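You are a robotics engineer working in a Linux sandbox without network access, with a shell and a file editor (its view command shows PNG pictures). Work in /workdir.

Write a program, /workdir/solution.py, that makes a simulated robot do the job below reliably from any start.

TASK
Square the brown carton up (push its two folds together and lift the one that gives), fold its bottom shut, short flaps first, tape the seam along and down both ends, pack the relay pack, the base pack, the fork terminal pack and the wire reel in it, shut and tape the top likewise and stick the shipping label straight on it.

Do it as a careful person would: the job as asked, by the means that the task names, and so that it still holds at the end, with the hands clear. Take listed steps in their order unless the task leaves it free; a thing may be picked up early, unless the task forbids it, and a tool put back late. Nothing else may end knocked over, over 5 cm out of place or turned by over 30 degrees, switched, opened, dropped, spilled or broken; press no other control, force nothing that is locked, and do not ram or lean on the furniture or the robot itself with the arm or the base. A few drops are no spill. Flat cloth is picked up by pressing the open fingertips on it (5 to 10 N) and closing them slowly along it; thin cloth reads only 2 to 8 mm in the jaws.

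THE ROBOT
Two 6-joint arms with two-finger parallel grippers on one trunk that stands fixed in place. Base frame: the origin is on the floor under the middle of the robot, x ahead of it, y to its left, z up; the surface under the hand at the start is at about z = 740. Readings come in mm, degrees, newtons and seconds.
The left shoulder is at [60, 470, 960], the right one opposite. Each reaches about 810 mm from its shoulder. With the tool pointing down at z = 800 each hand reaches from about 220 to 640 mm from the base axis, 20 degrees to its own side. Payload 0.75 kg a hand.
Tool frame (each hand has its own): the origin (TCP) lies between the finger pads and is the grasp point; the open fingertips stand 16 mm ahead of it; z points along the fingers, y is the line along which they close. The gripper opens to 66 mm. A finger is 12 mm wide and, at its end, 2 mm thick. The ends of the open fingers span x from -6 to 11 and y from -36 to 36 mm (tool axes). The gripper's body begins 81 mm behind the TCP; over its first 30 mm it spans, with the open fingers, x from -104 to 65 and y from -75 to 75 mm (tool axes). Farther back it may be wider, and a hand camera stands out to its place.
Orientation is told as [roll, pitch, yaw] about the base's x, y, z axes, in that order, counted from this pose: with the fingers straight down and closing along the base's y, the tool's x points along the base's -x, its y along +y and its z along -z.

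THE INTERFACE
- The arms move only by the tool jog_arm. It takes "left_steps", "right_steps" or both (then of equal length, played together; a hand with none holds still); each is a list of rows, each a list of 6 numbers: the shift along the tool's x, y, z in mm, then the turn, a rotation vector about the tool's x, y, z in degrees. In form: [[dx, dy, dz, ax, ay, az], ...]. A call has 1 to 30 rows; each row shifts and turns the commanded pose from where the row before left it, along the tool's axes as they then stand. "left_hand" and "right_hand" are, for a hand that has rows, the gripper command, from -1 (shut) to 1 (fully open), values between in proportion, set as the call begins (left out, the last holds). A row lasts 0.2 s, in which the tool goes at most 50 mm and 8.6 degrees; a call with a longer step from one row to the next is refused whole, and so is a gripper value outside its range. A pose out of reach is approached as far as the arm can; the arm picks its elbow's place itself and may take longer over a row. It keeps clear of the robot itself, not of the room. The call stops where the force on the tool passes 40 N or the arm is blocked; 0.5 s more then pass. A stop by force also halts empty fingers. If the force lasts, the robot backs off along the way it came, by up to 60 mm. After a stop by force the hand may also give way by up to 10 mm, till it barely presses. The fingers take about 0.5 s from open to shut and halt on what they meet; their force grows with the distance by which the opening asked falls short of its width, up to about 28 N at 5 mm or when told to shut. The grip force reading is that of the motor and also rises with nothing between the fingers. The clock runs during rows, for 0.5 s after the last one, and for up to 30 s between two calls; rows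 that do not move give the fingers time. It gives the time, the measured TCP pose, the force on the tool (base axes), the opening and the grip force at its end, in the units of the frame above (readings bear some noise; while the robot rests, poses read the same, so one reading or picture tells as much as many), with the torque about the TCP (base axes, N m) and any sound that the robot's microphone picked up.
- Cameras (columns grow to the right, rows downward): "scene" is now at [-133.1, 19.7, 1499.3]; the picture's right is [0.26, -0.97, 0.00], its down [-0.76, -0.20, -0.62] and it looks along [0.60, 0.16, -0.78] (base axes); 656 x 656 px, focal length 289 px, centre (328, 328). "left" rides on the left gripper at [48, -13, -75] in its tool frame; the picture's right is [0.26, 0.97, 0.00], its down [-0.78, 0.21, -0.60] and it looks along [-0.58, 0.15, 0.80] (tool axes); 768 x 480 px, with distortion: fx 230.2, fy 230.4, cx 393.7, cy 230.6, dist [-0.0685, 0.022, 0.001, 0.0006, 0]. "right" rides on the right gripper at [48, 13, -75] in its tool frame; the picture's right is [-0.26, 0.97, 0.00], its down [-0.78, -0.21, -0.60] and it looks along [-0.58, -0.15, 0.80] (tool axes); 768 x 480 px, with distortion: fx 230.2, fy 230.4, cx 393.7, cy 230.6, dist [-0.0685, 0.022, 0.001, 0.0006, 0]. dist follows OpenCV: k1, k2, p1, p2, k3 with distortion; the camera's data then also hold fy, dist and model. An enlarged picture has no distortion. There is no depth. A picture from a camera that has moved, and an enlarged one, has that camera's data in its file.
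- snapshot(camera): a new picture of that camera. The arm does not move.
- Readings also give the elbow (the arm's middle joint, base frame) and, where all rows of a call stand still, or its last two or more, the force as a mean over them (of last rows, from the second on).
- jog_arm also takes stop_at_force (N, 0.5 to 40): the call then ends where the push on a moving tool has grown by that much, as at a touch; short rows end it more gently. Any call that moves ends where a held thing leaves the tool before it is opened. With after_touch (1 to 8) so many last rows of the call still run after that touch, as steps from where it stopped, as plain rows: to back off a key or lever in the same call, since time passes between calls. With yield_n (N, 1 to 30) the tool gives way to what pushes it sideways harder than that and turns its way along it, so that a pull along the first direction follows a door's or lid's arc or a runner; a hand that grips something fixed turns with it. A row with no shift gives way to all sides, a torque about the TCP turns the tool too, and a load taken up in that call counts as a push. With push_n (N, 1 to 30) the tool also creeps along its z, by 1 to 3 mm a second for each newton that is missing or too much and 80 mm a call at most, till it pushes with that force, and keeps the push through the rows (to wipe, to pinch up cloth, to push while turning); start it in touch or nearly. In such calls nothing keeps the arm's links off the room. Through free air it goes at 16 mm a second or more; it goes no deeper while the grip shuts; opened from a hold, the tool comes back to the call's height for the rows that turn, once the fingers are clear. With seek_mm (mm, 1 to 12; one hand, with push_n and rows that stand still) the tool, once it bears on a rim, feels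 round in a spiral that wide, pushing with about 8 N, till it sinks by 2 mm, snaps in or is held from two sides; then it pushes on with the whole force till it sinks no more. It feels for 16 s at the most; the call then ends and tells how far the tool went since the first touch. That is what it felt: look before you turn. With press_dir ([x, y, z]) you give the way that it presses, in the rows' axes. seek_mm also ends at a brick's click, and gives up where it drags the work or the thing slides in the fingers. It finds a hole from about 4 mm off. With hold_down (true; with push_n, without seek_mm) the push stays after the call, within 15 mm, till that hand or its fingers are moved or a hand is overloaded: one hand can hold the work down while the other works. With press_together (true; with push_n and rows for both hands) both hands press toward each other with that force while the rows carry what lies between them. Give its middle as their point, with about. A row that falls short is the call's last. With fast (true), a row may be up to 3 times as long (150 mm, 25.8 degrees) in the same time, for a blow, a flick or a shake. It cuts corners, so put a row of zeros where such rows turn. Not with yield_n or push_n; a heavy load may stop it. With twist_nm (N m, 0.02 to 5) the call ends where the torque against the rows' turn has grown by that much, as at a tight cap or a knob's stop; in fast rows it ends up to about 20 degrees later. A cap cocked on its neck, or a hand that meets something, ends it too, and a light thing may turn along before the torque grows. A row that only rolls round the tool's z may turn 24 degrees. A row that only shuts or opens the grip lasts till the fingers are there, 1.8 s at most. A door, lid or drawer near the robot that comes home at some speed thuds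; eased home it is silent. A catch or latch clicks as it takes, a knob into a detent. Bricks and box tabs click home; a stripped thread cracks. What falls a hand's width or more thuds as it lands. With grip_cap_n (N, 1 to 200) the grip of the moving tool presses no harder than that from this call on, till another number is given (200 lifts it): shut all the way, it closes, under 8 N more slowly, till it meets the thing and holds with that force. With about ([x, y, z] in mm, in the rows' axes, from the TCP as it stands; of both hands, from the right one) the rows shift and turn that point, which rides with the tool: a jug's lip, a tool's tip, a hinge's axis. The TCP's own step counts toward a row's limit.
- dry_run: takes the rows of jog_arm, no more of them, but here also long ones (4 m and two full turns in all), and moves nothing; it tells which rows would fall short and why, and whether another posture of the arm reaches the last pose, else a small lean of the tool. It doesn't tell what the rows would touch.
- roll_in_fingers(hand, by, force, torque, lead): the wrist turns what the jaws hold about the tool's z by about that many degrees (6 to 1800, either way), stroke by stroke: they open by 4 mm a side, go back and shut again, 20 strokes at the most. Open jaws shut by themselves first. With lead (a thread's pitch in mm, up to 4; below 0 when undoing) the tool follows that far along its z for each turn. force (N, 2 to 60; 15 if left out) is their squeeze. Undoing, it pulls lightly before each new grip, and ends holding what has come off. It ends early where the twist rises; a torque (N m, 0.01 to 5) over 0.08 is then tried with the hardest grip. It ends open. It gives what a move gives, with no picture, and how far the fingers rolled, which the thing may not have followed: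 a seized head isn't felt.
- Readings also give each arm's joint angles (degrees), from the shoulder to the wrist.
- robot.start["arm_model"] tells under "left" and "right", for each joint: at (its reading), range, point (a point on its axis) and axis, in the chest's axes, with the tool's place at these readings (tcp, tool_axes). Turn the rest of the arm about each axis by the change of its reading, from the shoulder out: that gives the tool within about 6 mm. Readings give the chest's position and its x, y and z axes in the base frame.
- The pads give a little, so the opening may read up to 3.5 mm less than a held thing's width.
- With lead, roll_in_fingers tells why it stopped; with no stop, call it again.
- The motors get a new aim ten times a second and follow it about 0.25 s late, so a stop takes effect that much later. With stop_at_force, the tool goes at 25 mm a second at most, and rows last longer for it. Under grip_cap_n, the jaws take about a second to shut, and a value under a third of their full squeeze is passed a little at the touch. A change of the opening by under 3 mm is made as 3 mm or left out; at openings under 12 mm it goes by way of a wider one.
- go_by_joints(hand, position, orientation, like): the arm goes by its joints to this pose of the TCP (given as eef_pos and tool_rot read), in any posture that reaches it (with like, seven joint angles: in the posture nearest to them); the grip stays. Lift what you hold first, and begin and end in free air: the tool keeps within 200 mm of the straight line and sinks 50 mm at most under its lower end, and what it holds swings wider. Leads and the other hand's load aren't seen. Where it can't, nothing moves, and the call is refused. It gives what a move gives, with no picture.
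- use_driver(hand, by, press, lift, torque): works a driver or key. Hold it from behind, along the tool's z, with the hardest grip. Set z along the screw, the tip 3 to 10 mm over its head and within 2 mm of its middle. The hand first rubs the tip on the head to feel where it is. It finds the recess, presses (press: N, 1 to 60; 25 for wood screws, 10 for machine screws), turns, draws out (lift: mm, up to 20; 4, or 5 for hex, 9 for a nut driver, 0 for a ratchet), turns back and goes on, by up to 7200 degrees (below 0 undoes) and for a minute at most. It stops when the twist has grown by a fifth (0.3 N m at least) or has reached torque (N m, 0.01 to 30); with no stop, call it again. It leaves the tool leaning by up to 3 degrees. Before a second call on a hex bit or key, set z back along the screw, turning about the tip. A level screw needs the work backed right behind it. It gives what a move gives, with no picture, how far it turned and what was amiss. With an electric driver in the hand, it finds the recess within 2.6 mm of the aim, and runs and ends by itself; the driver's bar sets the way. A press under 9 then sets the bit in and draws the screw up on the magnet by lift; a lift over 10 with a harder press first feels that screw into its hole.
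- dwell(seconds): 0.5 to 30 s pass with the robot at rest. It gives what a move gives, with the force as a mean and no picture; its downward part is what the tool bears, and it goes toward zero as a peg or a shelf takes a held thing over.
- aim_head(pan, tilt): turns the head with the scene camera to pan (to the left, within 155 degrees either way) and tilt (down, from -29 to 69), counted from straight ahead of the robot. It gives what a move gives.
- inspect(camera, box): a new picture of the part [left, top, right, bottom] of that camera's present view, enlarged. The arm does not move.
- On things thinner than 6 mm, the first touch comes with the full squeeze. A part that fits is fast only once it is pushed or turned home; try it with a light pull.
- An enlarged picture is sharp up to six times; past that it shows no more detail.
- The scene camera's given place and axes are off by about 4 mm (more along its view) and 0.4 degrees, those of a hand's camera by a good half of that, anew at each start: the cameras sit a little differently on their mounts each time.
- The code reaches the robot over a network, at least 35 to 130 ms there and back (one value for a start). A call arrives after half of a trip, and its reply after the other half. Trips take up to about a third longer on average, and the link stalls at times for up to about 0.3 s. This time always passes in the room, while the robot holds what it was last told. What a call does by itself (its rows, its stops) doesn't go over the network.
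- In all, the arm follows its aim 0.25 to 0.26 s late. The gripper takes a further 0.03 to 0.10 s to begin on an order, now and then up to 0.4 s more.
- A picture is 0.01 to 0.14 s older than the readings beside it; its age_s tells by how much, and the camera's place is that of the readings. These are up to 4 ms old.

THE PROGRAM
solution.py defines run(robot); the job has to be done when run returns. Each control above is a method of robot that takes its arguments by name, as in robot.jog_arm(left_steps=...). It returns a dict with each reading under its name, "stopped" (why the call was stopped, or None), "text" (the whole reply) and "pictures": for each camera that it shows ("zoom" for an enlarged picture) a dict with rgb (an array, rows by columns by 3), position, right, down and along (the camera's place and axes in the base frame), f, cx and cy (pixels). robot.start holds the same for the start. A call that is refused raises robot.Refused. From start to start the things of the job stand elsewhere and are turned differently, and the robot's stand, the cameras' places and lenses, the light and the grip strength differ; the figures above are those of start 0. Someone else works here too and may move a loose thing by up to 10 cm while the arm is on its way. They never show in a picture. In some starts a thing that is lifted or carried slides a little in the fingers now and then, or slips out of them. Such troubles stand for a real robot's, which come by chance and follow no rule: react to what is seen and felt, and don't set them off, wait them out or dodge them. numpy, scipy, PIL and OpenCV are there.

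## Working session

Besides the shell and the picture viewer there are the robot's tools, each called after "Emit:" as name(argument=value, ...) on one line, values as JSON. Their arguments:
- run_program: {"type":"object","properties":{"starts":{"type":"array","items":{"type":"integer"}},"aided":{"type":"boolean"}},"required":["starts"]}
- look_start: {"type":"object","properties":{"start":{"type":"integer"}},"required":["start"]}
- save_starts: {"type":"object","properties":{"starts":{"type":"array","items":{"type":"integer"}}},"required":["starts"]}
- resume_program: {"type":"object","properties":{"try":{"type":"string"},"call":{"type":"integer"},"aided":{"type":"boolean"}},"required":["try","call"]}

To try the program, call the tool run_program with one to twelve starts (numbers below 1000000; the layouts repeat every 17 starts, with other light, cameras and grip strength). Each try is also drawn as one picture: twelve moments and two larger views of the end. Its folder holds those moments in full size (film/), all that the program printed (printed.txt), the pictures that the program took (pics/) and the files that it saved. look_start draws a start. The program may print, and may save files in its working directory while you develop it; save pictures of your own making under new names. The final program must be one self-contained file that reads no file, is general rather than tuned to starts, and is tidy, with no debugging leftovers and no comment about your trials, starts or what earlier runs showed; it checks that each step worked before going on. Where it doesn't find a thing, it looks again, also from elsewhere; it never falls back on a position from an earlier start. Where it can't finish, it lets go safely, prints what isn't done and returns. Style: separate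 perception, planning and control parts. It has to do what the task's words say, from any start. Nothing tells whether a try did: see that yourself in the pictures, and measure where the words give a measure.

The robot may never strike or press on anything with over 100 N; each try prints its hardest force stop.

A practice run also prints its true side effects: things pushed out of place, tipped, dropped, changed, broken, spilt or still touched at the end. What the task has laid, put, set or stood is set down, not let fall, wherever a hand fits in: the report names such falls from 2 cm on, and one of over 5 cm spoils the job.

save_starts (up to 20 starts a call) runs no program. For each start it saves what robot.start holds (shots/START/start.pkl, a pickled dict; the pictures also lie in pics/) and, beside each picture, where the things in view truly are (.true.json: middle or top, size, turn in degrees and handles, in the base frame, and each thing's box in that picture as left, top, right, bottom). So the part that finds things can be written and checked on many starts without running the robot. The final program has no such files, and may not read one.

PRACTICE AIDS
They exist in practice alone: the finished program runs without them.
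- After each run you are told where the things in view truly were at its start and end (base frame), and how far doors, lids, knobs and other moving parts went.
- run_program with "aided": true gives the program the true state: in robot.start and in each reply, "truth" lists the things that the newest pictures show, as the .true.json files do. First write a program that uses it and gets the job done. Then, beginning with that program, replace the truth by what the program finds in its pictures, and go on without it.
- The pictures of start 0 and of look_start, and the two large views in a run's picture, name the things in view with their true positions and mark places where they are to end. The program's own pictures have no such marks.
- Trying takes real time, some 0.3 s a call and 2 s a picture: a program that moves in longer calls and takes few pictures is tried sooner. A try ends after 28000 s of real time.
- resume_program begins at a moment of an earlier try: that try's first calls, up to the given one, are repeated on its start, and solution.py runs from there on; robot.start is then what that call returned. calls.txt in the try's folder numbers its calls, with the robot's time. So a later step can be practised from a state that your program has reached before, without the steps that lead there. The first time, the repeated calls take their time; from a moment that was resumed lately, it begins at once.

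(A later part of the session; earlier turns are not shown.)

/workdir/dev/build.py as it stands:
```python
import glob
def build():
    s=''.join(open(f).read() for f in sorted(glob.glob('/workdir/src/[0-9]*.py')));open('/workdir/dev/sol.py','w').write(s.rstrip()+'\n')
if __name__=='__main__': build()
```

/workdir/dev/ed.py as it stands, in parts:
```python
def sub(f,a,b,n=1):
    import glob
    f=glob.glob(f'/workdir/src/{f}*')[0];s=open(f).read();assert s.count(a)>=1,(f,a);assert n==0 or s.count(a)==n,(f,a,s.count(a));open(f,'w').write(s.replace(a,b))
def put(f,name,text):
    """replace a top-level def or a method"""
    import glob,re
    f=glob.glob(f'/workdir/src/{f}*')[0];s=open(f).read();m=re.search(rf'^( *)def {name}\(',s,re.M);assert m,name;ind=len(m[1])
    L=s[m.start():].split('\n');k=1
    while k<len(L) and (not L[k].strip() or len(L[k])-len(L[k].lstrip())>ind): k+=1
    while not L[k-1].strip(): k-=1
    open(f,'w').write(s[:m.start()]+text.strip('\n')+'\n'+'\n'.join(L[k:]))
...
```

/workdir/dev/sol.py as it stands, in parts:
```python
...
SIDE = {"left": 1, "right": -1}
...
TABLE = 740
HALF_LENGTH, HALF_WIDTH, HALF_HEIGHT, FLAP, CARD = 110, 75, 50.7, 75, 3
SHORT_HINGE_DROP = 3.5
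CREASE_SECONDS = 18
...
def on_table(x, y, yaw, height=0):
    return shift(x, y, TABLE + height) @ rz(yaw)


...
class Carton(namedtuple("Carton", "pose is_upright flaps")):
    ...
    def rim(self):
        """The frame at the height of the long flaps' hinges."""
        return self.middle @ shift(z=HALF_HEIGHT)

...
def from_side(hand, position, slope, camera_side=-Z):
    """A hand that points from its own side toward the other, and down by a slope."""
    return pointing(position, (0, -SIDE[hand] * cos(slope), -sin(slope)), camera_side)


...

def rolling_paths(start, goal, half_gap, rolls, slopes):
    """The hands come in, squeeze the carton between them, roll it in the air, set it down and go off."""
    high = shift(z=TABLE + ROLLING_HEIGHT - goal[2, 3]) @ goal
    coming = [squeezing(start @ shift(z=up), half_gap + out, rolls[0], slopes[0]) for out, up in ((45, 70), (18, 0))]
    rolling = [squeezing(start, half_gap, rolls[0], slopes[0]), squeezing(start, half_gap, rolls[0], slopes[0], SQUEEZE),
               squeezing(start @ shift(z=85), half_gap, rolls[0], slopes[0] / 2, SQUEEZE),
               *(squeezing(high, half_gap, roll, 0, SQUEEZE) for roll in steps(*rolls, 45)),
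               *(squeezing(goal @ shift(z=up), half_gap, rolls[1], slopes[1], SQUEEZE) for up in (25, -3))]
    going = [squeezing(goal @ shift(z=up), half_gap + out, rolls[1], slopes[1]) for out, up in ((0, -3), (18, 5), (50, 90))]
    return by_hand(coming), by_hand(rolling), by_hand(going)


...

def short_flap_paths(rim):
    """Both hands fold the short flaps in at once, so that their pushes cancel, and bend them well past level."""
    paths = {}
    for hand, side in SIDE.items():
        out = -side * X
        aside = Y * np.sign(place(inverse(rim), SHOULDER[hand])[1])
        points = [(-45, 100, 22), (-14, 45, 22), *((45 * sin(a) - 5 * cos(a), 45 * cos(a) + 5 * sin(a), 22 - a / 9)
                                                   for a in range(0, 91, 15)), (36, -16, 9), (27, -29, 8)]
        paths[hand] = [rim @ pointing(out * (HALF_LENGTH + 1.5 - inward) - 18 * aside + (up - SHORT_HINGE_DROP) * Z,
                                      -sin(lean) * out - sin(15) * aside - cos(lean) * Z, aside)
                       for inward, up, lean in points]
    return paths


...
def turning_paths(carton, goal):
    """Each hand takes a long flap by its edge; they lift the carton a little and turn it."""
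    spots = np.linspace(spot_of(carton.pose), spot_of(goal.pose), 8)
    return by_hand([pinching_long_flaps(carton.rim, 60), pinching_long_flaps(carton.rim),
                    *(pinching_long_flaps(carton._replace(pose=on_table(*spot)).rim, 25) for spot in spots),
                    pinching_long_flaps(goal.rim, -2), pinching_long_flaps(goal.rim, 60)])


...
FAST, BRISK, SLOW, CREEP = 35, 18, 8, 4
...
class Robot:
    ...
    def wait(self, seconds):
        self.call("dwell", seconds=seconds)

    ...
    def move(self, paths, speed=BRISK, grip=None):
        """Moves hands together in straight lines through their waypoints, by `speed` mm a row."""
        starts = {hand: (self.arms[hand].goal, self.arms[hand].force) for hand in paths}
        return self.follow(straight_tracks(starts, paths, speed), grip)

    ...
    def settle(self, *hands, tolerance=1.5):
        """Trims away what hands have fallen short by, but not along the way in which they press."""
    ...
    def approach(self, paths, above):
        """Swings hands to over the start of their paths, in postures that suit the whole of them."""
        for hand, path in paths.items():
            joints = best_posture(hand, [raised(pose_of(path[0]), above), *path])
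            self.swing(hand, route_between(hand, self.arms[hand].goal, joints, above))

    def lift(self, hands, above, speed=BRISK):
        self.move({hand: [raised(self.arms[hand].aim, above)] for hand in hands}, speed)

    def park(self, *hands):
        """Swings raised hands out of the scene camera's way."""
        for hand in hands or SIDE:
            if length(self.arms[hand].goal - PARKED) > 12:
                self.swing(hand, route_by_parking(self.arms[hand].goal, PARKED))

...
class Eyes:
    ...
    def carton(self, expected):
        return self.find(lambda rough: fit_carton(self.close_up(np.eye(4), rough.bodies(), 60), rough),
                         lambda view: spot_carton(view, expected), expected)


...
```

```bash
cd /workdir; cat src/50_control.py src/55_eyes.py
```

```text
# ----------------------------------------------------------------------------------------------
# Control
# ----------------------------------------------------------------------------------------------

FRICTION_LAG = np.array([0.2, 0.22, 0.17, 0.12, 0.11, 0.28])
LAG_PER_TORQUE = 0.067
SAG_PER_TORQUE = np.array([0, 0.161, 0.148, 0.39, 0.43, 0])
JOINT_YIELD = np.degrees(1 / np.array([60, 250, 220, 25, 37, 12]))
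PARKED = np.array([-8.0, -25, 105, 0, 85, 0])
HEAD_PAN, HEAD_TILT = -8, 54
FAST, BRISK, SLOW, CREEP = 35, 18, 8, 4


class Arm:
    """What is known of one arm: where it is meant to be, what it was told, and how its readings err."""

    def __init__(self, hand, reading):
        self.hand = hand
        self.offset = np.zeros(6)
        self.trim = np.zeros(6)
        self.contact = np.zeros(3)
        self.is_holding = False
        self.update(reading)
        self.adopt_reading()

    def update(self, reading):
        turn = Rotation.from_euler("xyz", reading[f"{self.hand}_tool_rot"], degrees=True).as_matrix()
        self.tcp = make_pose(reading[f"{self.hand}_eef_pos"], turn) @ ry(180)
        self.read_joints = np.delete(reading[f"{self.hand}_joint angles"], 2)
        self.opening = reading[f"{self.hand}_opening"]

    def adopt_reading(self):
        self.goal, self.force, self.sent = self.joints, np.zeros(3), self.tcp

    @property
    def joints(self):
        return self.read_joints + self.offset

    @property
    def pose(self):
        return hand_pose(self.hand, self.joints)

    @property
    def aim(self):
        return hand_pose(self.hand, self.goal)

    def free_aim(self):
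        """The aim, moved along the force to where the hand was held up."""
        way = self.force / max(length(self.force), 1e-9)
        return shift(*way * (way @ (place(self.pose, self.contact) - place(self.aim, self.contact)))) @ self.aim

    def shortfall(self):
        return length(place(self.pose, self.contact) - place(self.free_aim(), self.contact))

    def command(self, joints, force, direction):
        """The TCP pose to ask for, so that the soft joints get to their angles and press with a force."""
        give = JOINT_YIELD * (lever_arms(self.hand, joints, self.contact) @ force)
        weight = weight_torques(self.hand, joints)
        lag = (FRICTION_LAG + LAG_PER_TORQUE * np.abs(weight)) * direction
        asked = joints - self.offset + self.trim + give + lag - SAG_PER_TORQUE * weight
        return hand_pose(self.hand, asked) @ inverse(TIPS_FROM_TCP)

    def commands(self, track, start):
        """The TCP poses for a track of joint angles and forces, ending at rest."""
        poses, direction = [], np.zeros(6)
        for joints, force in track:
            direction = np.clip(direction + (joints - start) / 0.12, -1, 1)
            poses.append(self.command(joints, force, direction))
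            start = joints
        return poses + [poses[-1], self.command(*track[-1], 0)]


class Robot:
    """Moves the hands to true poses and takes pictures with true camera poses."""

    def __init__(self, link):
        self.link = link
        self.arms = {hand: Arm(hand, link.start) for hand in SIDE}
        self.lenses = {}
        self.mounts = {}

    def call(self, tool, **arguments):
        reply = getattr(self.link, tool)(**arguments)
        if "left_eef_pos" in reply:
            for arm in self.arms.values():
                arm.update(reply)
        return reply

    def wait(self, seconds):
        self.call("dwell", seconds=seconds)

    def start_cameras(self):
        self.call("aim_head", pan=HEAD_PAN, tilt=HEAD_TILT)
        for name in ("scene", "left", "right"):
            picture = self.call("snapshot", camera=name)["pictures"][name]
            carrier = self.arms[name].tcp @ TIPS_FROM_TCP if name in SIDE else np.eye(4)
            self.mounts[name] = inverse(carrier) @ camera_pose(picture)
            self.lenses[name] = View(picture, camera_pose(picture))
        self.lenses["scene"].cast = self.lenses["scene"].table_colour()

    def adopt_calibration(self, mounts, offsets, sightings):
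        self.mounts = mounts
        for hand, arm in self.arms.items():
            arm.offset, arm.goal = arm.offset + offsets[hand], arm.goal + offsets[hand]
            self.lenses[hand].cast = np.median([view.table_colour() for name, _, view in sightings if name == hand], 0)

    def aim_head(self, pan, tilt):
        lens = self.lenses["scene"]
        correction = inverse(lens.camera) @ self.mounts["scene"]
        self.call("aim_head", pan=pan, tilt=tilt)
        lens.camera = camera_pose(self.call("snapshot", camera="scene")["pictures"]["scene"])
        self.mounts["scene"] = lens.camera @ correction

    @contextlib.contextmanager
    def head_turned(self):
        self.aim_head(HEAD_PAN + 10, HEAD_TILT + 10)
        try:
            yield
        finally:
            self.aim_head(HEAD_PAN, HEAD_TILT)

    def look(self, name, points):
        """An enlarged view, by one camera, of the region that some points span."""
        camera = (self.arms[name].pose if name in SIDE else np.eye(4)) @ self.mounts[name]
        lens = self.lenses[name]
        pixels = lens.pixels(np.reshape(points, (-1, 3)), camera)
        size = np.array(lens.rgb.shape[1::-1])
        low = np.clip(pixels.min(0), 0, size - 60)
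        high = np.clip(pixels.max(0), low + 60, size)
        reply = self.call("inspect", camera=name, box=[int(edge) for edge in (*low, *high)])
        return View(reply["pictures"]["zoom"], camera, lens.cast)

    def follow(self, tracks, grip=None, starts=None, **options):
        """Plays tracks of equal length and returns what was heard on the way."""
        poses = {hand: self.arms[hand].commands(track, starts[hand] if starts else self.arms[hand].goal)
                 for hand, track in tracks.items()}
        for hand, width in (grip or {}).items():
            options[f"{hand}_hand"] = width / 33 - 1
            self.arms[hand].is_holding &= width == 0
        heard = ""
        while any(poses.values()):
            poses = split_long_rows({hand: [self.arms[hand].sent, *path] for hand, path in poses.items()})
            rows = {f"{hand}_steps": [step_between(*pair).tolist() for pair in itertools.pairwise(path[:31])]
                    for hand, path in poses.items()}
            reply = self.call("jog_arm", **rows, **options)
            for hand, path in poses.items():
                self.arms[hand].sent = path[:31][-1]
            played = self.check_reply(reply, tracks)
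            poses = {hand: path[played + 1:] for hand, path in poses.items()}
            heard += "".join(line for line in reply["text"].splitlines() if line.startswith("heard"))
        for hand, track in tracks.items():
            self.arms[hand].goal, self.arms[hand].force = track[-1]
        return heard

    def check_reply(self, reply, moved):
        """How many rows were played. Card that slides out of open fingers stops a call too, but does no harm."""
        if reply["stopped"]:
            slid_out = re.search(r"row (\d+).*held thing left", reply["stopped"])
            if slid_out and not any(self.arms[hand].is_holding for hand in moved):
                for arm in self.arms.values():
                    arm.sent = arm.tcp
                return int(slid_out[1]) - 1
            for arm in self.arms.values():
                arm.adopt_reading()
            raise Setback("something slipped from the fingers" if slid_out else "a hand met something in its way")
        if "out of reach" in reply["text"]:
            for hand in moved:
                self.arms[hand].adopt_reading()
            raise Setback("a hand fell short of its way")
        return 30

    def move(self, paths, speed=BRISK, grip=None):
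        """Moves hands together in straight lines through their waypoints, by `speed` mm a row."""
        starts = {hand: (self.arms[hand].goal, self.arms[hand].force) for hand in paths}
        return self.follow(straight_tracks(starts, paths, speed), grip)

    def leave(self, paths, speed=BRISK, grip=None):
        """Moves hands off what they pressed on, dropping the trim that the load called for."""
        for hand in paths:
            self.arms[hand].trim = np.zeros(6)
        self.move(paths, speed, grip)

    def swing(self, hand, route, splits=2):
        """Moves a hand through sets of joint angles, in smaller steps where a step is refused."""
        arm = self.arms[hand]
        for joints in route:
            arm.trim, arm.force = np.zeros(6), np.zeros(3)
            tcp = arm.command(joints, arm.force, 0)
            turn = Rotation.from_matrix((tcp @ ry(180))[:3, :3]).as_euler("xyz", degrees=True)
            try:
                reply = self.call("go_by_joints", hand=hand, position=tcp[:3, 3].tolist(), orientation=turn.tolist(),
                                  like=np.insert(joints - arm.offset, 2, 0).tolist())
            except self.link.Refused as refusal:
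                if not splits:
                    raise Setback(f"the {hand} arm cannot take up its posture") from refusal
                self.swing(hand, [(arm.goal + joints) / 2, joints], splits - 1)
            else:
                arm.goal, arm.sent = joints, tcp
                self.check_reply(reply, [hand])

    def settle(self, *hands, tolerance=1.5):
        """Trims away what hands have fallen short by, but not along the way in which they press."""
        for _ in range(4):
            arms = [arm for arm in map(self.arms.get, hands) if arm.shortfall() > tolerance]
            if not arms:
                return
            for arm in arms:
                wanted = nearest_posture(arm.hand, arm.free_aim(), arm.goal)
                arm.trim = np.clip(arm.trim + 0.7 * (wanted - arm.joints), -4, 4)
            self.follow({arm.hand: [(arm.goal, arm.force)] for arm in arms},
                        starts={arm.hand: arm.joints for arm in arms})

    def grip(self, widths, squeeze=200):
        tracks = {hand: [(self.arms[hand].goal, self.arms[hand].force)] * (2 if squeeze > 30 else 7)
                  for hand in widths}
        self.follow(tracks, widths, grip_cap_n=squeeze)

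    def take(self, hand, what, width, squeeze=200, tolerance=8):
        self.grip({hand: 0}, squeeze)
        if abs(self.arms[hand].opening - width) > tolerance:
            raise Setback(f"the {what} is not between the fingers")
        self.arms[hand].is_holding = True

    def approach(self, paths, above):
        """Swings hands to over the start of their paths, in postures that suit the whole of them."""
        for hand, path in paths.items():
            joints = best_posture(hand, [raised(pose_of(path[0]), above), *path])
            self.swing(hand, route_between(hand, self.arms[hand].goal, joints, above))

    def lift(self, hands, above, speed=BRISK):
        self.move({hand: [raised(self.arms[hand].aim, above)] for hand in hands}, speed)

    def park(self, *hands):
        """Swings raised hands out of the scene camera's way."""
        for hand in hands or SIDE:
            if length(self.arms[hand].goal - PARKED) > 12:
                self.swing(hand, route_by_parking(self.arms[hand].goal, PARKED))

    def let_go(self, above):
        """Opens the hands, draws them back and up, and parks them, as far as each of these can be done."""
        for hand, arm in self.arms.items():
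            for back, up in ((25, 10), (0, 30), (50, 0)):
                with contextlib.suppress(Setback):
                    if lowest_point(arm.aim) < above:
                        self.grip({hand: min(66, arm.opening + 20)})
                        clear = shift(z=up) @ arm.aim @ shift(z=-back)
                        self.move({hand: [clear, raised(clear, above)]})
                    self.park(hand)
                    break


class Eyes:
    """Takes the pictures in which things are found, and looks again from elsewhere where one is missed."""

    WHOLE_TABLE = block((200, 760), (-820, 520), (TABLE,))

    def __init__(self, robot):
        self.robot = robot

    def overview(self):
        return self.robot.look("scene", self.WHOLE_TABLE)

    def close_up(self, pose, shape, margin):
        points = place(pose, np.reshape(shape, (-1, 3)))
        return self.robot.look("scene", points[:, None] + block((-margin, margin), (-margin, margin), (0,)))

    def find(self, fit, spot, expected):
        """Fits a thing where it is expected, else where it is spotted, at last with the head turned."""
        if expected is not None:
            with contextlib.suppress(Setback):
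                return fit(expected)
        with contextlib.suppress(Setback):
            return fit(spot(self.overview()))
        with self.robot.head_turned():
            return fit(spot(self.overview()))

    def item(self, name, gun, expected=None):
        item = ITEMS[name]
        return self.find(lambda pose: fit_item(self.close_up(pose, 20 * Z, 85), item, pose),
                         lambda view: spot_item(view, item, gun), expected)

    def fed_label(self, expected=None):
        return self.find(lambda pose: fit_fed_label(self.close_up(pose, FEEDER, 55), pose), spot_feeder, expected)

    def lying_gun(self, expected=None):
        return self.find(lambda pose: fit_lying_gun(self.close_up(pose, GUN, 50), pose), spot_gun, expected)

    def sleeve(self, expected=None):
        return self.find(lambda rough: fit_sleeve(self.close_up(rough.pose, sleeve_shape(rough.rise), 60), rough),
                         spot_sleeve, expected)

    def carton(self, expected):
        return self.find(lambda rough: fit_carton(self.close_up(np.eye(4), rough.bodies(), 60), rough),
                         lambda view: spot_carton(view, expected), expected)
```

```bash
cd /workdir; cat src/60_job.py src/90_run.py; cat dev/h.py; cat dev/ed.py; cat dev/l.sh; cat solution.py
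```

```text
# ----------------------------------------------------------------------------------------------
# The job
# ----------------------------------------------------------------------------------------------

class Job:
    """Each step looks, returns True if its work is seen to be done, and otherwise makes one attempt at it."""

    def __init__(self, link):
        self.robot = Robot(link)
        self.eyes = Eyes(self.robot)
        self.bench = self.label = self.gun = self.sleeve = self.carton = None
        self.items = {}

    def steps(self):
        return [("looking over the table", self.look_over_table, 3),
                ("making room for the carton", self.make_room, 14),
                ("drawing the carton to the middle", self.draw_carton_in, 6),
                ("squaring the carton up", self.square_up, 6),
                ("standing the carton up", self.stand_carton_up, 4),
                ("folding the short bottom flaps", self.fold_short_flaps, 4),
                ("turning the carton", self.turn_carton, 4)]

    def persist(self, step, attempts):
        reason = Setback("it did not come out right")
        for _ in range(attempts):
            try:
                if step():
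                    return
            except Setback as setback:
                reason = setback
                self.back_off()
        raise reason

    def back_off(self):
        self.robot.let_go(TABLE + 290)

    @property
    def fixed(self):
        return fixtures(self.bench, self.label, self.gun)

    @property
    def obstacles(self):
        return self.fixed + list(self.items.values())

    def look_over_table(self):
        robot, eyes = self.robot, self.eyes
        robot.lift(SIDE, TABLE + 260)
        robot.park()
        robot.start_cameras()
        self.calibrate_on(eyes.sleeve().pose)
        self.sleeve, self.gun, self.label = eyes.sleeve(), eyes.lying_gun(), eyes.fed_label()
        self.bench = find_bench(eyes.overview(), place(self.sleeve.pose, FLAT_CARTON))
        self.items = {name: eyes.item(name, self.gun) for name in ITEMS}
        return True

    def calibrate_on(self, flat):
        robot = self.robot
        region = place(flat, block((-190, 190), (-330, 180), (0,)))
        scene, sightings = robot.look("scene", region), []
        for hand, arm in robot.arms.items():
            for joints in viewing_postures(hand, robot.mounts[hand], region.mean(0), 7):
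                robot.swing(hand, route_between(hand, arm.goal, joints, TABLE + 160))
                robot.wait(0.5)
                sightings.append((hand, arm.joints, robot.look(hand, region)))
            robot.park(hand)
        fit, mounts, offsets = calibrate(scene, (*flat[:2, 3], yaw_of(flat)), sightings, robot.mounts)
        require(fit, "flat carton", 0.55, 0.88)
        robot.adopt_calibration(mounts, offsets, sightings)

    def find_item(self, name):
        """Looks for an item and tells whether it is where it was thought to be."""
        before = self.items[name]
        self.items[name] = now = self.eyes.item(name, self.gun, before.pose)
        turn = 0 if ITEMS[name].is_round else wrap(yaw_of(now.pose) - yaw_of(before.pose), 180)
        return length(now.pose[:3, 3] - before.pose[:3, 3]) < 3 and abs(turn) < 5

    def take_item(self, name, hand, grasp, onward, above):
        robot = self.robot
        way = way_in(grasp)
        robot.approach({hand: way + onward}, above)
        robot.move({hand: [raised(way[0], TABLE + 85)]}, FAST, {hand: 66})
        robot.settle(hand)
        if not self.find_item(name):
            raise Setback(f"the {name} was moved")
        robot.move({hand: way}, SLOW)
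        robot.take(hand, name, self.items[name].size[1], squeeze=9)

    def make_room(self):
        robot = self.robot
        flat = Thing(self.sleeve.pose @ shift(y=-75), (254, 372, 12))
        for name in sorted(self.items, key=lambda name: -self.items[name].pose[1, 3]):
            others = [thing for other, thing in self.items.items() if other != name]
            if not plan_setting_aside(self.items[name], self.bench, others, self.fixed + [flat]):
                continue
            self.find_item(name)
            plan = plan_setting_aside(self.items[name], self.bench, others, self.fixed + [flat])
            if plan:
                hand, grasp, path = plan
                robot.park(other_hand(hand))
                self.take_item(name, hand, grasp, path, TABLE + 120)
                robot.move({hand: path[:-2]})
                robot.move({hand: path[-2:]}, SLOW)
                robot.grip({hand: 66})
                robot.move({hand: [path[-1] @ shift(z=-35), raised(path[-1] @ shift(z=-45), TABLE + 130)]})
                self.items[name] = Thing(on_table(*path[-1][:2, 3], 0), self.items[name].size)
                self.find_item(name)
                return False
        robot.park()
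        return all([self.find_item(name) for name in self.items])

    def draw_carton_in(self):
        robot = self.robot
        self.sleeve = self.eyes.sleeve(self.sleeve)
        goal = squaring_place(self.bench, self.obstacles)
        miss = step_between(goal, self.sleeve.pose)
        if length(miss[:3]) < 12 and abs(miss[5]) < 5:
            return True
        path = dragging_path(dragging_way(self.sleeve.pose, goal, self.obstacles))
        robot.approach({"right": path}, TABLE + 120)
        robot.move({"right": path[:1]}, grip={"right": 66})
        robot.move({"right": path}, SLOW)
        robot.lift(["right"], TABLE + 150)
        self.sleeve = self.sleeve._replace(pose=goal)
        return False

    def square_up(self):
        robot = self.robot
        self.sleeve = sleeve = self.eyes.sleeve(self.sleeve)
        if sleeve.rise > 74:
            return True
        paths = closing_in_paths(sleeve.pose)
        if sleeve.rise > 14:
            del paths["right"]
        robot.approach(paths, TABLE + 190)
        robot.move({hand: path[:1] for hand, path in paths.items()}, grip=dict.fromkeys(paths, 44))
        robot.settle(*paths)
        robot.move(paths, CREEP)
        robot.move({"left": [blocking_pose(sleeve.pose)]})
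        if "right" in paths:
            robot.move({"right": lifting_path(sleeve.pose)}, 6)
            robot.wait(8)
            robot.move({"right": [shift(*sleeve.pose[:3, 1] * -130) @ robot.arms["right"].aim]}, 10)
            self.sleeve = sleeve = self.eyes.sleeve(Sleeve(sleeve.pose, 28))
            if sleeve.rise < 14:
                raise Setback("the fold did not come up")
        self.bend_past_square(sleeve)
        return False

    def bend_past_square(self, sleeve):
        """Card springs back, so the walls are held well past upright until their creases have set."""
        robot = self.robot
        rising = [astride_fold(sleeve.pose, sleeve.rise) @ shift(z=-45), *raising_path(sleeve.pose, sleeve.rise, 96)]
        bending = raising_path(sleeve.pose, 96, WALL_OVERBEND)
        robot.lift(["right"], TABLE + 170)
        robot.approach({"right": rising + bending}, TABLE + 170)
        robot.move({"right": rising[:1]}, grip={"right": 26})
        robot.move({"right": rising}, SLOW)
        robot.move({"left": [shift(0, out, up) @ robot.arms["left"].aim for out, up in ((20, 15), (25, 70), (140, 190))]})
        robot.move({"right": bending}, 10)
        robot.wait(CREASE_SECONDS)
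        robot.move({"right": [*(astride_fold(sleeve.pose, rise, 149) for rise in steps(WALL_OVERBEND, 80, 10)),
                              astride_fold(sleeve.pose, 60, 240)]}, 10)
        self.sleeve = Sleeve(sleeve.pose, 82)

    def roll_carton(self, paths, goal):
        robot = self.robot
        coming, rolling, going = paths
        robot.approach({hand: coming[hand] + rolling[hand] for hand in SIDE}, TABLE + 200)
        robot.move(coming, grip=dict.fromkeys(SIDE, 66))
        robot.settle(*SIDE)
        robot.move(rolling, 12)
        self.carton = goal
        robot.move(going, 12)

    def stand_carton_up(self):
        if self.carton is None:
            self.sleeve = self.eyes.sleeve(self.sleeve)
            goal = Carton(on_table(350, 0, -90), False, OPEN)
            self.roll_carton(standing_up_paths(self.sleeve, goal), goal)
        self.carton = self.eyes.carton(self.carton)
        return True

    def fold_short_flaps(self):
        robot = self.robot
        paths = short_flap_paths(self.carton.rim)
        above = self.carton.rim[2, 3] + 100
        robot.lift(SIDE, above)
        robot.approach(paths, above)
        robot.move({hand: path[:2] for hand, path in paths.items()}, grip=dict.fromkeys(SIDE, 0))
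        robot.settle(*SIDE)
        robot.move({hand: path[2:] for hand, path in paths.items()}, 6)
        robot.wait(CREASE_SECONDS)
        robot.move({hand: [path[-2], path[-3], raised(path[-3], above)] for hand, path in paths.items()}, 12)
        robot.park()
        self.carton = self.eyes.carton(self.carton._replace(flaps=(85, self.carton.flaps[1], 85, self.carton.flaps[3])))
        return True

    def turn_carton(self):
        robot = self.robot
        goal = self.carton._replace(pose=on_table(375, -40, -15))
        paths = turning_paths(self.carton, goal)
        robot.approach(paths, TABLE + 280)
        robot.move({hand: path[:1] for hand, path in paths.items()}, grip=dict.fromkeys(SIDE, 45))
        robot.move({hand: path[1:2] for hand, path in paths.items()}, 12)
        robot.grip(dict.fromkeys(SIDE, 0), 15)
        robot.move({hand: path[2:-1] for hand, path in paths.items()}, 10)
        robot.grip(dict.fromkeys(SIDE, 45))
        robot.move({hand: path[-1:] for hand, path in paths.items()})
        robot.park()
        self.carton = self.eyes.carton(goal)
        return True


def run(robot):
    job = Job(robot)
    remaining = job.steps()
    while remaining:
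        name, step, attempts = remaining[0]
        try:
            job.persist(step, attempts)
        except Setback as setback:
            print(f"Stopped while {name}: {setback}. Not done: {', '.join(entry[0] for entry in remaining)}.")
            break
        remaining.pop(0)
    job.back_off()
"""dev harness: go(robot, until, resume=(run,stage))"""
import sys,pickle,time,glob,traceback,os;sys.path.insert(0,'/workdir/dev')
import sol
from sol import *
from PIL import Image
np.set_printoptions(precision=1,suppress=True,linewidth=200)
class Spy:
    def __init__(s,robot,n=0):
        s.robot=robot;s.start=robot.start;s.Refused=robot.Refused;s.n=n;s.truth={};s.log=open('log.txt','w');s.job=None;s.clock=0
    def note(s,*a): print(*a,file=s.log,flush=True)
    def where(s):
        f=sys._getframe();o=[]
        while f:
            if isinstance(f.f_locals.get('self'),Job) and f.f_code.co_name!='persist': o.append(f'{f.f_code.co_name}:{f.f_lineno}')
            f=f.f_back
        return o[0] if o else ''
    def carton(s,all=False):
        o=[]
        for k,t in s.truth.items():
            if k.startswith('brown carton') and (all or t['n']==s.n):
                if 'now' in t:
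                    if abs(t['now'])>.9 and 'right wall' not in k and 'back wall' not in k: o.append(''.join(w[0] if w!='back' else 'k' for w in k.split()[2:4])+f"={t['now']:.0f}")
                    elif 'back wall' in k: o.append(f"kw={180-t['now']:.0f}")
                elif 'centre' in t: o.append(f"C{np.int32(t['centre'])} y{t['yaw']:.0f} t{t['tilt']}")
        return ' '.join(sorted(o))
    def __getattr__(s,name):
        def f(**k):
            try: r=getattr(s.robot,name)(**k)
            except s.Refused as e: s.note('REFUSED',name,s.where(),str(e)[:200]);raise
            s.n+=1;s.clock=r.get('clock',s.clock)
            for t in r.get('truth') or []: s.truth[t['name']]=dict(t,n=s.n)
            ex=[l[:200] for l in r['text'].split('\n') if not l.startswith(('left_','right_','chest','head p','clock','stops so far','left joints','right joints'))]
            o=''
            if name=='jog_arm' and s.job:
                for h in SIDE:
                    if h+'_steps' in k:
                        P=hand_pose(h,np.delete(r[h+'_joint angles'],2)+s.job.robot.arms[h].offset);o+=f" {h[0]}{np.int32(np.round(P[:3,3]-TABLE*Z))} o{r[h+'_opening']:.0f}"
            if name=='inspect': ex=[]
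            if name!='go_by_joints' or ex: s.note(s.n,f't{s.clock:.0f}',name[:4],s.where(),o,s.carton() if name!='inspect' else '',*ex)
            return r
        return f
def patch(spy):
    look=Robot.look
    def mylook(self,name,points):
        v=look(self,name,points);os.makedirs('v',exist_ok=True);Image.fromarray(v.rgb).save(f'v/{spy.n:04d}.png')
        pickle.dump((dict(f=v.focal,cx=v.centre[0]+.5,cy=v.centre[1]+.5),v.camera,v.cast,dict(spy.truth),{h:a.joints for h,a in self.arms.items()}),open(f'v/{spy.n:04d}.pkl','wb'));return v
    Robot.look=mylook
    req=sol.require
    def myreq(fit,what,*a,**k): spy.note('   fit',what,fit.values if len(fit.values)<14 else fit.values[21:],f'{fit.seen:.2f} {fit.agreement:.2f}');return req(fit,what,*a,**k)
    sol.require=myreq
def save(job,spy,tag):
    job.robot.link=None
    for v in job.robot.lenses.values(): v.__dict__.pop('colours',None)
    pickle.dump((job,spy.n,spy.truth,tag),open(f'ck_{spy.n}.pkl','wb'));job.robot.link=spy;spy.note('== checkpoint',spy.n,tag)
def begin(robot,resume=None):
    if resume:
        job,n,truth,tag=pickle.load(open(glob.glob(f'/workdir/runs/{resume[0]}*/ck_{resume[1]}.pkl')[0],'rb'));spy=Spy(robot,n);spy.truth=truth;job.robot.link=spy
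        class L: start=pickle.load(open('/workdir/shots/0/start.pkl','rb'))
        J=Job(L)
        for a,b in ((job,J),(job.robot,J.robot),(job.eyes,J.eyes),*((job.robot.arms[h],J.robot.arms[h]) for h in SIDE)):
            for k,v in b.__dict__.items(): a.__dict__.setdefault(k,v)
    else: spy=Spy(robot);job=Job(spy);tag=0
    spy.job=job;patch(spy);return job,spy,tag
class Halt(Exception): pass
def go(robot,until=99,resume=None,setbacks=99,prep=None,attempts=None):
    t0=time.time();job,spy,first=begin(robot,resume);left=[setbacks];marks=[]
    if prep: prep(job,spy)
    try:
        for i,(name,step,n) in enumerate(job.steps()):
            if not first<=i<=until: continue
            marks.append(f'{i}:')
            def wrapped():
                save(job,spy,i);marks[-1]+=f'{spy.n},'
                try: return step()
                except Setback as e:
                    tb=[f'{f.name}:{f.lineno}' for f in traceback.extract_tb(e.__traceback__)[1:4]]
                    print('setback',spy.n,e,*tb);spy.note('SETBACK',e);left[0]-=1
                    if left[0]<0: raise Halt
                    raise
            job.persist(wrapped,attempts or n);save(job,spy,i+1)
        if until==99: job.back_off()
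        print('DONE')
    except (Halt,Setback) as e: print('GAVE UP',name,e)
    finally: print(*marks,'end',spy.n,f'{time.time()-t0:.0f}s')
    return job,spy
def sub(f,a,b,n=1):
    import glob
    f=glob.glob(f'/workdir/src/{f}*')[0];s=open(f).read();assert s.count(a)>=1,(f,a);assert n==0 or s.count(a)==n,(f,a,s.count(a));open(f,'w').write(s.replace(a,b))
def put(f,name,text):
    """replace a top-level def or a method"""
    import glob,re
    f=glob.glob(f'/workdir/src/{f}*')[0];s=open(f).read();m=re.search(rf'^( *)def {name}\(',s,re.M);assert m,name;ind=len(m[1])
    L=s[m.start():].split('\n');k=1
    while k<len(L) and (not L[k].strip() or len(L[k])-len(L[k].lstrip())>ind): k+=1
    while not L[k-1].strip(): k-=1
    open(f,'w').write(s[:m.start()]+text.strip('\n')+'\n'+'\n'.join(L[k:]))
def add(f,text,method=False):
    import glob
    f=glob.glob(f'/workdir/src/{f}*')[0];s=open(f).read().rstrip('\n');open(f,'w').write(s+('\n\n' if method else '\n\n\n')+text.strip('\n')+'\n\n\n')
#!/bin/bash
# l.sh [run] [from-call] [to-call]
d=$(ls -d /workdir/runs/${1#-}* | tail -1); awk -v a=${2:-0} -v b=${3:-99999} '{if($1+0>0)n=$1+0} n>=a && n<=b' $d/log.txt | grep -v '^== ' | grep -v ' insp ' | cut -c1-190
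import sys; sys.path.insert(0,'/workdir/dev')
from h import *
def run(robot):
    job,spy,_=begin(robot,('069',190));R=job.robot
    s=job.eyes.sleeve(job.sleeve);goal=Carton(on_table(370,0,-90),False,OPEN)
    coming,rolling,going=standing_up_paths(s,goal)
    R.approach({h:coming[h]+rolling[h] for h in SIDE},TABLE+200);R.move(coming,grip=dict.fromkeys(SIDE,66))
    for i in range(len(rolling['left'])):
        R.move({h:rolling[h][i:i+1] for h in SIDE},12)
        for k in range(1,2):
            r=R.call('dwell',seconds=.5+4*k);print(i,[np.int32((R.arms[h].pose)[:3,3]-TABLE*Z).tolist() for h in SIDE],r['left_wrist_force'],r['right_wrist_force'],spy.carton())
```

```bash
cd /workdir; cat > /tmp/e.py <<'E'
import sys;sys.path.insert(0,'dev')
from ed import *
sub('60','''                ("folding the short bottom flaps", self.fold_short_flaps, 4),
                ("turning the carton", self.turn_carton, 4)]''','''                ("turning the carton", self.turn_carton, 4),
                ("folding the short bottom flaps", self.fold_short_flaps, 4)]''')
sub('60','on_table(350, 0, -90)','on_table(370, 0, -90)')
sub('60','''        paths = turning_paths(self.carton, goal)
''','''        paths = turning_paths(self.carton, goal)
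        robot.lift(SIDE, TABLE + 280)
''')
E
python3 /tmp/e.py; python3 dev/build.py; cat > solution.py <<'E'
import sys; sys.path.insert(0,'/workdir/dev'); import h
def run(robot): h.go(robot, until=5, setbacks=0, resume=('069',190))
E
cat dev/m.py; cat dev/d.py; cat dev/ts.py; ls runs | tail -5
```

```text
import sys,glob,os
from PIL import Image,ImageDraw
# usage: m.py run cols width pattern...
run=sorted(glob.glob(f'/workdir/runs/{sys.argv[1]}*'))[-1] if sys.argv[1]!='-' else sorted(glob.glob('/workdir/runs/*'))[-1]
cols=int(sys.argv[2]);w=int(sys.argv[3])
fs=[f for p in sys.argv[4:] for f in sorted(glob.glob(f'{run}/{p}.png'))]
ims=[Image.open(f).convert('RGB') for f in fs];ims=[i.resize((w,int(i.height*w/i.width)),Image.LANCZOS) for i in ims]
rows=[ims[i:i+cols] for i in range(0,len(ims),cols)];H=[max(i.height for i in r) for r in rows]
W=Image.new('RGB',(cols*w,sum(H)));d=ImageDraw.Draw(W)
for k,(f,i) in enumerate(zip(fs,ims)):
    xy=((k%cols)*w,sum(H[:k//cols]));W.paste(i,xy);d.text((xy[0]+3,xy[1]+2),os.path.basename(f)[:-4],fill=(255,255,0),stroke_width=1,stroke_fill=(0,0,0))
W.save('/workdir/v/a.png');print(run,W.size)
import sys,pickle,glob;sys.path.insert(0,'/workdir/dev')
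import build;build.build()
from sol import *
import sol
from PIL import Image,ImageDraw
np.set_printoptions(precision=2,suppress=True,linewidth=170)
def loadD(pat='06[02]*'): return {f.split('/')[-2]:pickle.load(open(f,'rb')) for f in sorted(glob.glob(f'/workdir/runs/{pat}/D.pkl'))}
def mont(ims,cols,w,out='/workdir/v/a.png'):
    ims=[Image.fromarray(np.clip(i,0,255).astype(np.uint8)).convert('RGB') for i in ims];ims=[i.resize((w,int(i.height*w/i.width)),Image.LANCZOS) for i in ims]
    rows=[ims[i:i+cols] for i in range(0,len(ims),cols)];H=[max(i.height for i in r) for r in rows]
    W=Image.new('RGB',(cols*w,sum(H)))
    for k,i in enumerate(ims): W.paste(i,((k%cols)*w,sum(H[:k//cols])))
    W.save(out)
import os,json
if os.path.exists('/workdir/v/a.png'): os.remove('/workdir/v/a.png')
def shot_truth(s):
    T={}
    for f in glob.glob(f'/workdir/shots/{s}/pics/*.true.json'):
        tr=json.load(open(f));T.update({t['name']:t for t in (tr if isinstance(tr,list) else tr['things'])})
    return T
def true_flat(T):
    t=T['brown carton inside'];return on_table(*t['top'][:2],t['yaw']+90)@shift(44.5)
def overlay(view,polys,col=(0,255,0),im=None):
    im=np.ascontiguousarray(view.rgb).copy() if im is None else im
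    o=trace(polys,im.shape[:2],4)
    for p in outline_points(o,polys): cv2.circle(im,(int(p[0]*16),int(p[1]*16)),10,col,-1,cv2.LINE_AA,4)
    return im
def ev_im(e): return np.repeat(((e+1)*127)[...,None],3,2)
def fixcast(D,name=None):
    c=D['wide'].table_colour()
    for k,v in D.items():
        if isinstance(v,View): v.cast=c
    for h in SIDE:
        c=np.median([v.table_colour() for q,v in D[h]],0)
        for q,v in D[h]: v.cast=c
from d import *
import time
LEFT=[464,412,324,424,322,382,368,430,280,418,482,384,314,378,266,368,378];NEAR=[218,216,266,260,264,220,264,228,270,218,266,224,216,262,216,220,218];FAR=[656,677,716,625,695,686,680,705,724,651,708,652,615,713,665,675,704]
GUNS=[(467,-494,10),(471,-504,13),(479,-616,10),(538,-515,-8),(570,-647,-1),(421,-598,15),(546,-604,-15),(450,-508,-15),(510,-655,13),(425,-548,25),(478,-420,0),(528,-594,15),(449,-653,-15),(470,-546,15),(466,-709,25),(422,-566,15),(417,-542,18)]
def layout(s):
    T=shot_truth(s);l=T['shipping label'];label=on_table(*l['centre'][:2],l['yaw']+90);b=Bench(NEAR[s],FAR[s],LEFT[s]);gun=on_table(*GUNS[s],29)
    return b,label,gun,true_flat(T),{n:Thing(on_table(*T[n]['centre'][:2],0 if i.is_round else T[n]['yaw']+90),i.size) for n,i in ITEMS.items()}
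def canvas(b):
    im=np.full((260,560,3),255,np.uint8);draw(im,Thing(on_table(b.near+300,b.left-600,0),(600,1200,0)),(225,225,225));return im
def draw(im,t,c,fill=True):
    P=place(t.pose,box_shape(*t.size)[0]);h=cv2.convexHull(np.int32(np.c_[(520-P[:,1])*.42,(780-P[:,0])*.42]))
    cv2.fillConvexPoly(im,h,c) if fill else cv2.polylines(im,[h],True,c)
COL=dict(blue=(0,0,255),green=(0,150,0),red=(220,0,0),yellow=(220,200,0))
if __name__=='__main__':
  ims=[];out={}
  for s in range(17):
    b,label,gun,flat,items=layout(s);F=fixtures(b,label,gun);fl=Thing(flat@shift(y=-75),(254,372,12));t0=time.time();log=[]
    im=canvas(b)
    for t in F: draw(im,t,(90,90,90))
    for n,t in items.items(): draw(im,t,COL[ITEMS[n].colour],False)
    for it in range(12):
        for n in sorted(items,key=lambda n:-items[n].pose[1,3]):
            p=plan_setting_aside(items[n],b,[t for o,t in items.items() if o!=n],F+[fl])
            if p:
                h,g,path=p;e=path[-1]@shift(z=-16);items[n]=Thing(on_table(*e[:2,3],0 if ITEMS[n].is_round else bearing(e[1,1],e[0,1])+90),items[n].size);log.append(f'{n[:4]}/{h[0]}{np.degrees(np.arccos(-g[2,2])):.0f}');break
        else: break
    O=F+list(items.values());G=squaring_place(b,O);w=dragging_way(flat,G,O);out[s]=items
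    print(s,*log,spot_of(G)[:2],round(clearance(poses_along(w),lattice((-127,127),(-261,111),(8,8)),O)),f'{time.time()-t0:.0f}s')
    for n,t in items.items(): draw(im,t,COL[ITEMS[n].colour])
    for P in w: draw(im,Thing(P@shift(y=-75),fl.size),(160,110,60),False)
    cv2.putText(im,str(s),(5,20),0,.6,(0,0,0));ims.append(im)
  mont(ims,4,450);pickle.dump(out,open('/workdir/dev/staged.pkl','wb'))
068_start10
069_start10
070_start10
071_start10
072_start10
```

Emit:
resume_program(try="069_start10", call=190, aided=true)

```text
start 10: the program ran to its end; ended at 443 s after 30 calls; force stops 0; side effects: none; picture: runs/073_start10/film.png
truly, at the start (base frame, mm): brown carton middle [475.0, -16.0, 742.0], turned -96.0 degrees; relay pack middle [403.0, 147.0, 759.0], turned -83.0 degrees; brown carton inside top [430.0, -11.0, 818.0], turned -96.0 degrees; base pack middle [348.0, 294.0, 757.0], turned -166.0 degrees; fork terminal pack middle [436.0, 254.0, 755.0], turned -13.0 degrees; wire reel middle [490.0, 353.0, 758.0], turned 61.0 degrees; shipping label middle [575.0, 216.0, 815.0], turned -96.0 degrees; brown carton front bottom flap middle [386.0, -6.0, 742.0], turned to 0.0 degrees (shut 90.0, open 0.0); brown carton left bottom flap middle [394.0, 28.0, 748.0], turned to 0.0 degrees (shut 90.0, open 0.0); brown carton back bottom flap middle [371.0, -156.0, 751.0], turned to 0.0 degrees (shut 90.0, open 0.0); brown carton left wall middle [479.0, 19.0, 748.0], turned to 2.0 degrees (shut 90.0, open 0.0); brown carton back wall middle [459.0, -165.0, 751.0], turned to 178.0 degrees (shut 90.0, open 0.0); label feeder middle [601.0, 214.0, 777.0], turned -96.0 degrees; brown carton left top flap middle [563.0, 10.0, 748.0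], turned to 0.0 degrees (shut 90.0, open 0.0); brown carton front top flap middle [563.0, -25.0, 742.0], turned to 0.0 degrees (shut 90.0, open 0.0); brown carton back top flap middle [547.0, -174.0, 751.0], turned to 0.0 degrees (shut 90.0, open 0.0)
truly, at the end (base frame, mm): brown carton middle [358.0, -111.0, 866.0], turned -14.0 degrees; relay pack middle [403.0, 382.0, 759.0], turned -90.0 degrees; brown carton inside top [377.0, -37.0, 911.0], turned -14.0 degrees; base pack middle [321.0, 319.0, 757.0], turned -90.0 degrees; fork terminal pack middle [313.0, 413.0, 755.0], turned -90.0 degrees; wire reel middle [490.0, 353.0, 758.0], turned 61.0 degrees; shipping label middle [575.0, 216.0, 815.0], turned -96.0 degrees; red tape gun middle [472.0, -420.0, 769.0], turned 3.0 degrees; brown carton front bottom flap middle [359.0, -111.0, 955.0], turned to 0.7 degrees (shut 90.0, open 0.0)
truly, parts that move: brown carton front bottom flap turns from 90 (shut) to 0 (open) degrees: 0 at the start, -0.6 to 0.7 on the way, 0.7 at the end; brown carton left bottom flap turns from 90 (shut) to 0 (open) degrees: 0 at the start, 0 to 0 on the way, 0 at the end; brown carton back bottom flap turns from 90 (shut) to 0 (open) degrees: 0 at the start, -0.2 to 0.3 on the way, 0.3 at the end; brown carton left wall turns from 90 (shut) to 0 (open) degrees: 2 at the start, 2 to 92.6 on the way, 88.5 at the end; brown carton back wall turns from 90 (shut) to 0 (open) degrees: 178 at the start, 87.4 to 178 on the way, 91.5 at the end; brown carton left top flap turns from 90 (shut) to 0 (open) degrees: 0 at the start, 0 to 0.2 on the way, 0.2 at the end; brown carton front top flap turns from 90 (shut) to 0 (open) degrees: 0 at the start, -0.6 to 0 on the way, -0.4 at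 the end; brown carton back top flap turns from 90 (shut) to 0 (open) degrees: 0 at the start, 0 to 1.2 on the way, 1.2 at the end
DONE
4:190, 5:202, end 220 54s
```

```bash
cd /workdir; cat > /tmp/e.py <<'E'
import sys;sys.path.insert(0,'dev')
from ed import *
put('44','short_flap_paths','''
def short_flap_paths(rim):
    """Both hands push the short flaps in and sink astride the end walls, which bends the flaps far past level."""
    way = ((-42, 95), (-42, 52), (6, 36), (1, 10), (0, -32))
    return {hand: [rim @ from_side(hand, (side * (inward - HALF_LENGTH - CARD / 2), -side * 16, up - SHORT_HINGE_DROP), 77)
                   for inward, up in way] for hand, side in SIDE.items()}
''')
put('60','fold_short_flaps','''
    def fold_short_flaps(self):
        robot = self.robot
        paths = short_flap_paths(self.carton.rim)
        above = self.carton.rim[2, 3] + 100
        robot.approach(paths, above)
        robot.move(part_of(paths, 0, 3), grip=dict.fromkeys(SIDE, 36))
        robot.settle(*SIDE)
        robot.move(part_of(paths, 3), SLOW)
        robot.wait(CREASE_SECONDS)
        robot.lift(SIDE, above)
        robot.park()
        self.carton = self.eyes.carton(self.carton._replace(flaps=(85, self.carton.flaps[1], 85, self.carton.flaps[3])))
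        return True
''')
sub('44','''def rolling_paths(''','''def part_of(paths, first, last=None):
    return {hand: path[first:last] for hand, path in paths.items()}


def rolling_paths(''')
E
python3 /tmp/e.py; python3 dev/build.py; cat > solution.py <<'E'
import sys; sys.path.insert(0,'/workdir/dev'); import h
def run(robot): h.go(robot, until=6, setbacks=0, resume=('073',220))
E
```

```text
(no output)
```

Emit:
resume_program(try="073_start10", call=220, aided=true)

```text
start 10: the program ran to its end; ended at 486 s after 15 calls; force stops 0; side effects: none; picture: runs/074_start10/film.png
truly, at the start (base frame, mm): brown carton middle [475.0, -16.0, 742.0], turned -96.0 degrees; relay pack middle [403.0, 147.0, 759.0], turned -83.0 degrees; brown carton inside top [430.0, -11.0, 818.0], turned -96.0 degrees; base pack middle [348.0, 294.0, 757.0], turned -166.0 degrees; fork terminal pack middle [436.0, 254.0, 755.0], turned -13.0 degrees; wire reel middle [490.0, 353.0, 758.0], turned 61.0 degrees; shipping label middle [575.0, 216.0, 815.0], turned -96.0 degrees; brown carton front bottom flap middle [386.0, -6.0, 742.0], turned to 0.0 degrees (shut 90.0, open 0.0); brown carton left bottom flap middle [394.0, 28.0, 748.0], turned to 0.0 degrees (shut 90.0, open 0.0); brown carton back bottom flap middle [371.0, -156.0, 751.0], turned to 0.0 degrees (shut 90.0, open 0.0); brown carton left wall middle [479.0, 19.0, 748.0], turned to 2.0 degrees (shut 90.0, open 0.0); brown carton back wall middle [459.0, -165.0, 751.0], turned to 178.0 degrees (shut 90.0, open 0.0); label feeder middle [601.0, 214.0, 777.0], turned -96.0 degrees; brown carton left top flap middle [563.0, 10.0, 748.0], turned to 0.0 degrees (shut 90.0, open 0.0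); brown carton front top flap middle [563.0, -25.0, 742.0], turned to 0.0 degrees (shut 90.0, open 0.0); brown carton back top flap middle [547.0, -174.0, 751.0], turned to 0.0 degrees (shut 90.0, open 0.0)
truly, at the end (base frame, mm): brown carton middle [362.0, -97.0, 866.0], turned -13.0 degrees; relay pack middle [403.0, 382.0, 759.0], turned -90.0 degrees; brown carton inside top [380.0, -22.0, 911.0], turned -13.0 degrees; base pack middle [321.0, 319.0, 757.0], turned -90.0 degrees; fork terminal pack middle [313.0, 413.0, 755.0], turned -90.0 degrees; wire reel middle [490.0, 353.0, 758.0], turned 61.0 degrees; shipping label middle [575.0, 216.0, 815.0], turned -96.0 degrees; red tape gun middle [472.0, -420.0, 769.0], turned 3.0 degrees; brown carton front bottom flap middle [362.0, -97.0, 955.0], turned to -0.8 degrees (shut 90.0, open 0.0)
truly, parts that move: brown carton front bottom flap turns from 90 (shut) to 0 (open) degrees: 0 at the start, -0.8 to 0.7 on the way, -0.8 at the end; brown carton left bottom flap turns from 90 (shut) to 0 (open) degrees: 0 at the start, 0 to 88.3 on the way, 51.6 at the end; brown carton back bottom flap turns from 90 (shut) to 0 (open) degrees: 0 at the start, -0.2 to 0.3 on the way, 0.3 at the end; brown carton left wall turns from 90 (shut) to 0 (open) degrees: 2 at the start, 2 to 92.6 on the way, 88.4 at the end; brown carton back wall turns from 90 (shut) to 0 (open) degrees: 178 at the start, 87.4 to 178 on the way, 91.6 at the end; brown carton left top flap turns from 90 (shut) to 0 (open) degrees: 0 at the start, 0 to 0.2 on the way, 0.2 at the end; brown carton front top flap turns from 90 (shut) to 0 (open) degrees: 0 at the start, -0.4 to 0 on the way, -0.4 at the end; brown carton back top flap turns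 from 90 (shut) to 0 (open) degrees: 0 at the start, 0 to 1.7 on the way, 1.7 at the end
DONE
6:220, end 235 36s
```

```bash
cd /workdir; dev/l.sh -; python3 dev/m.py - 3 400 'v/*' 'film/*[37]*'; ls runs/074*/film
```

```text
223 t450 jog_ fold_short_flaps:1519  l[256 -33 214] o36 r[492 -63 214] o35 C[ 358 -114  866] y-14 t90 kw=88 lb=25 lw=88 rb=25
224 t452 jog_ fold_short_flaps:1520  l[262 -34 212] o36 r[492 -61 213] o35 C[ 359 -113  866] y-14 t90 kw=88 lb=32 lw=88 rb=26
225 t453 jog_ fold_short_flaps:1520  l[265 -30 210] o36 r[485 -54 209] o35 C[ 359 -109  866] y-14 t90 kw=88 lb=36 lw=88 rb=39
226 t454 jog_ fold_short_flaps:1520  l[266 -31 209] o36 r[483 -55 208] o35 C[ 359 -109  867] y-14 t90 kw=89 lb=39 lw=89 rb=40
227 t455 jog_ fold_short_flaps:1520  l[267 -30 209] o36 r[480 -50 210] o35 C[ 361 -107  866] y-13 t90 kw=89 lb=40 lw=89 rb=43
228 t458 jog_ fold_short_flaps:1521  l[285 -29 176] o37 r[470 -32 177] o35 C[365 -99 866] y-11 t90 kw=87 lb=88 lw=87 rb=91
229 t477 dwel fold_short_flaps:1522  C[365 -99 866] y-11 t90 kw=87 lb=88 lw=87 rb=91
230 t480 jog_ fold_short_flaps:1523  l[280 -23 275] o37 r[470 -35 277] o36 C[362 -97 866] y-13 t90 kw=88 lb=52 lw=88 rb=54
   fit carton [377.2 -25.8 -13.4  88.3  85.   -0.2  85.   -0.9] 0.91 0.98
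/workdir/runs/074_start10 (1200, 900)
00_368s.png
01_368s.png
02_392s.png
03_392s.png
04_416s.png
05_416s.png
06_438s.png
07_438s.png
08_477s.png
09_477s.png
10_486s.png
11_486s.png
```

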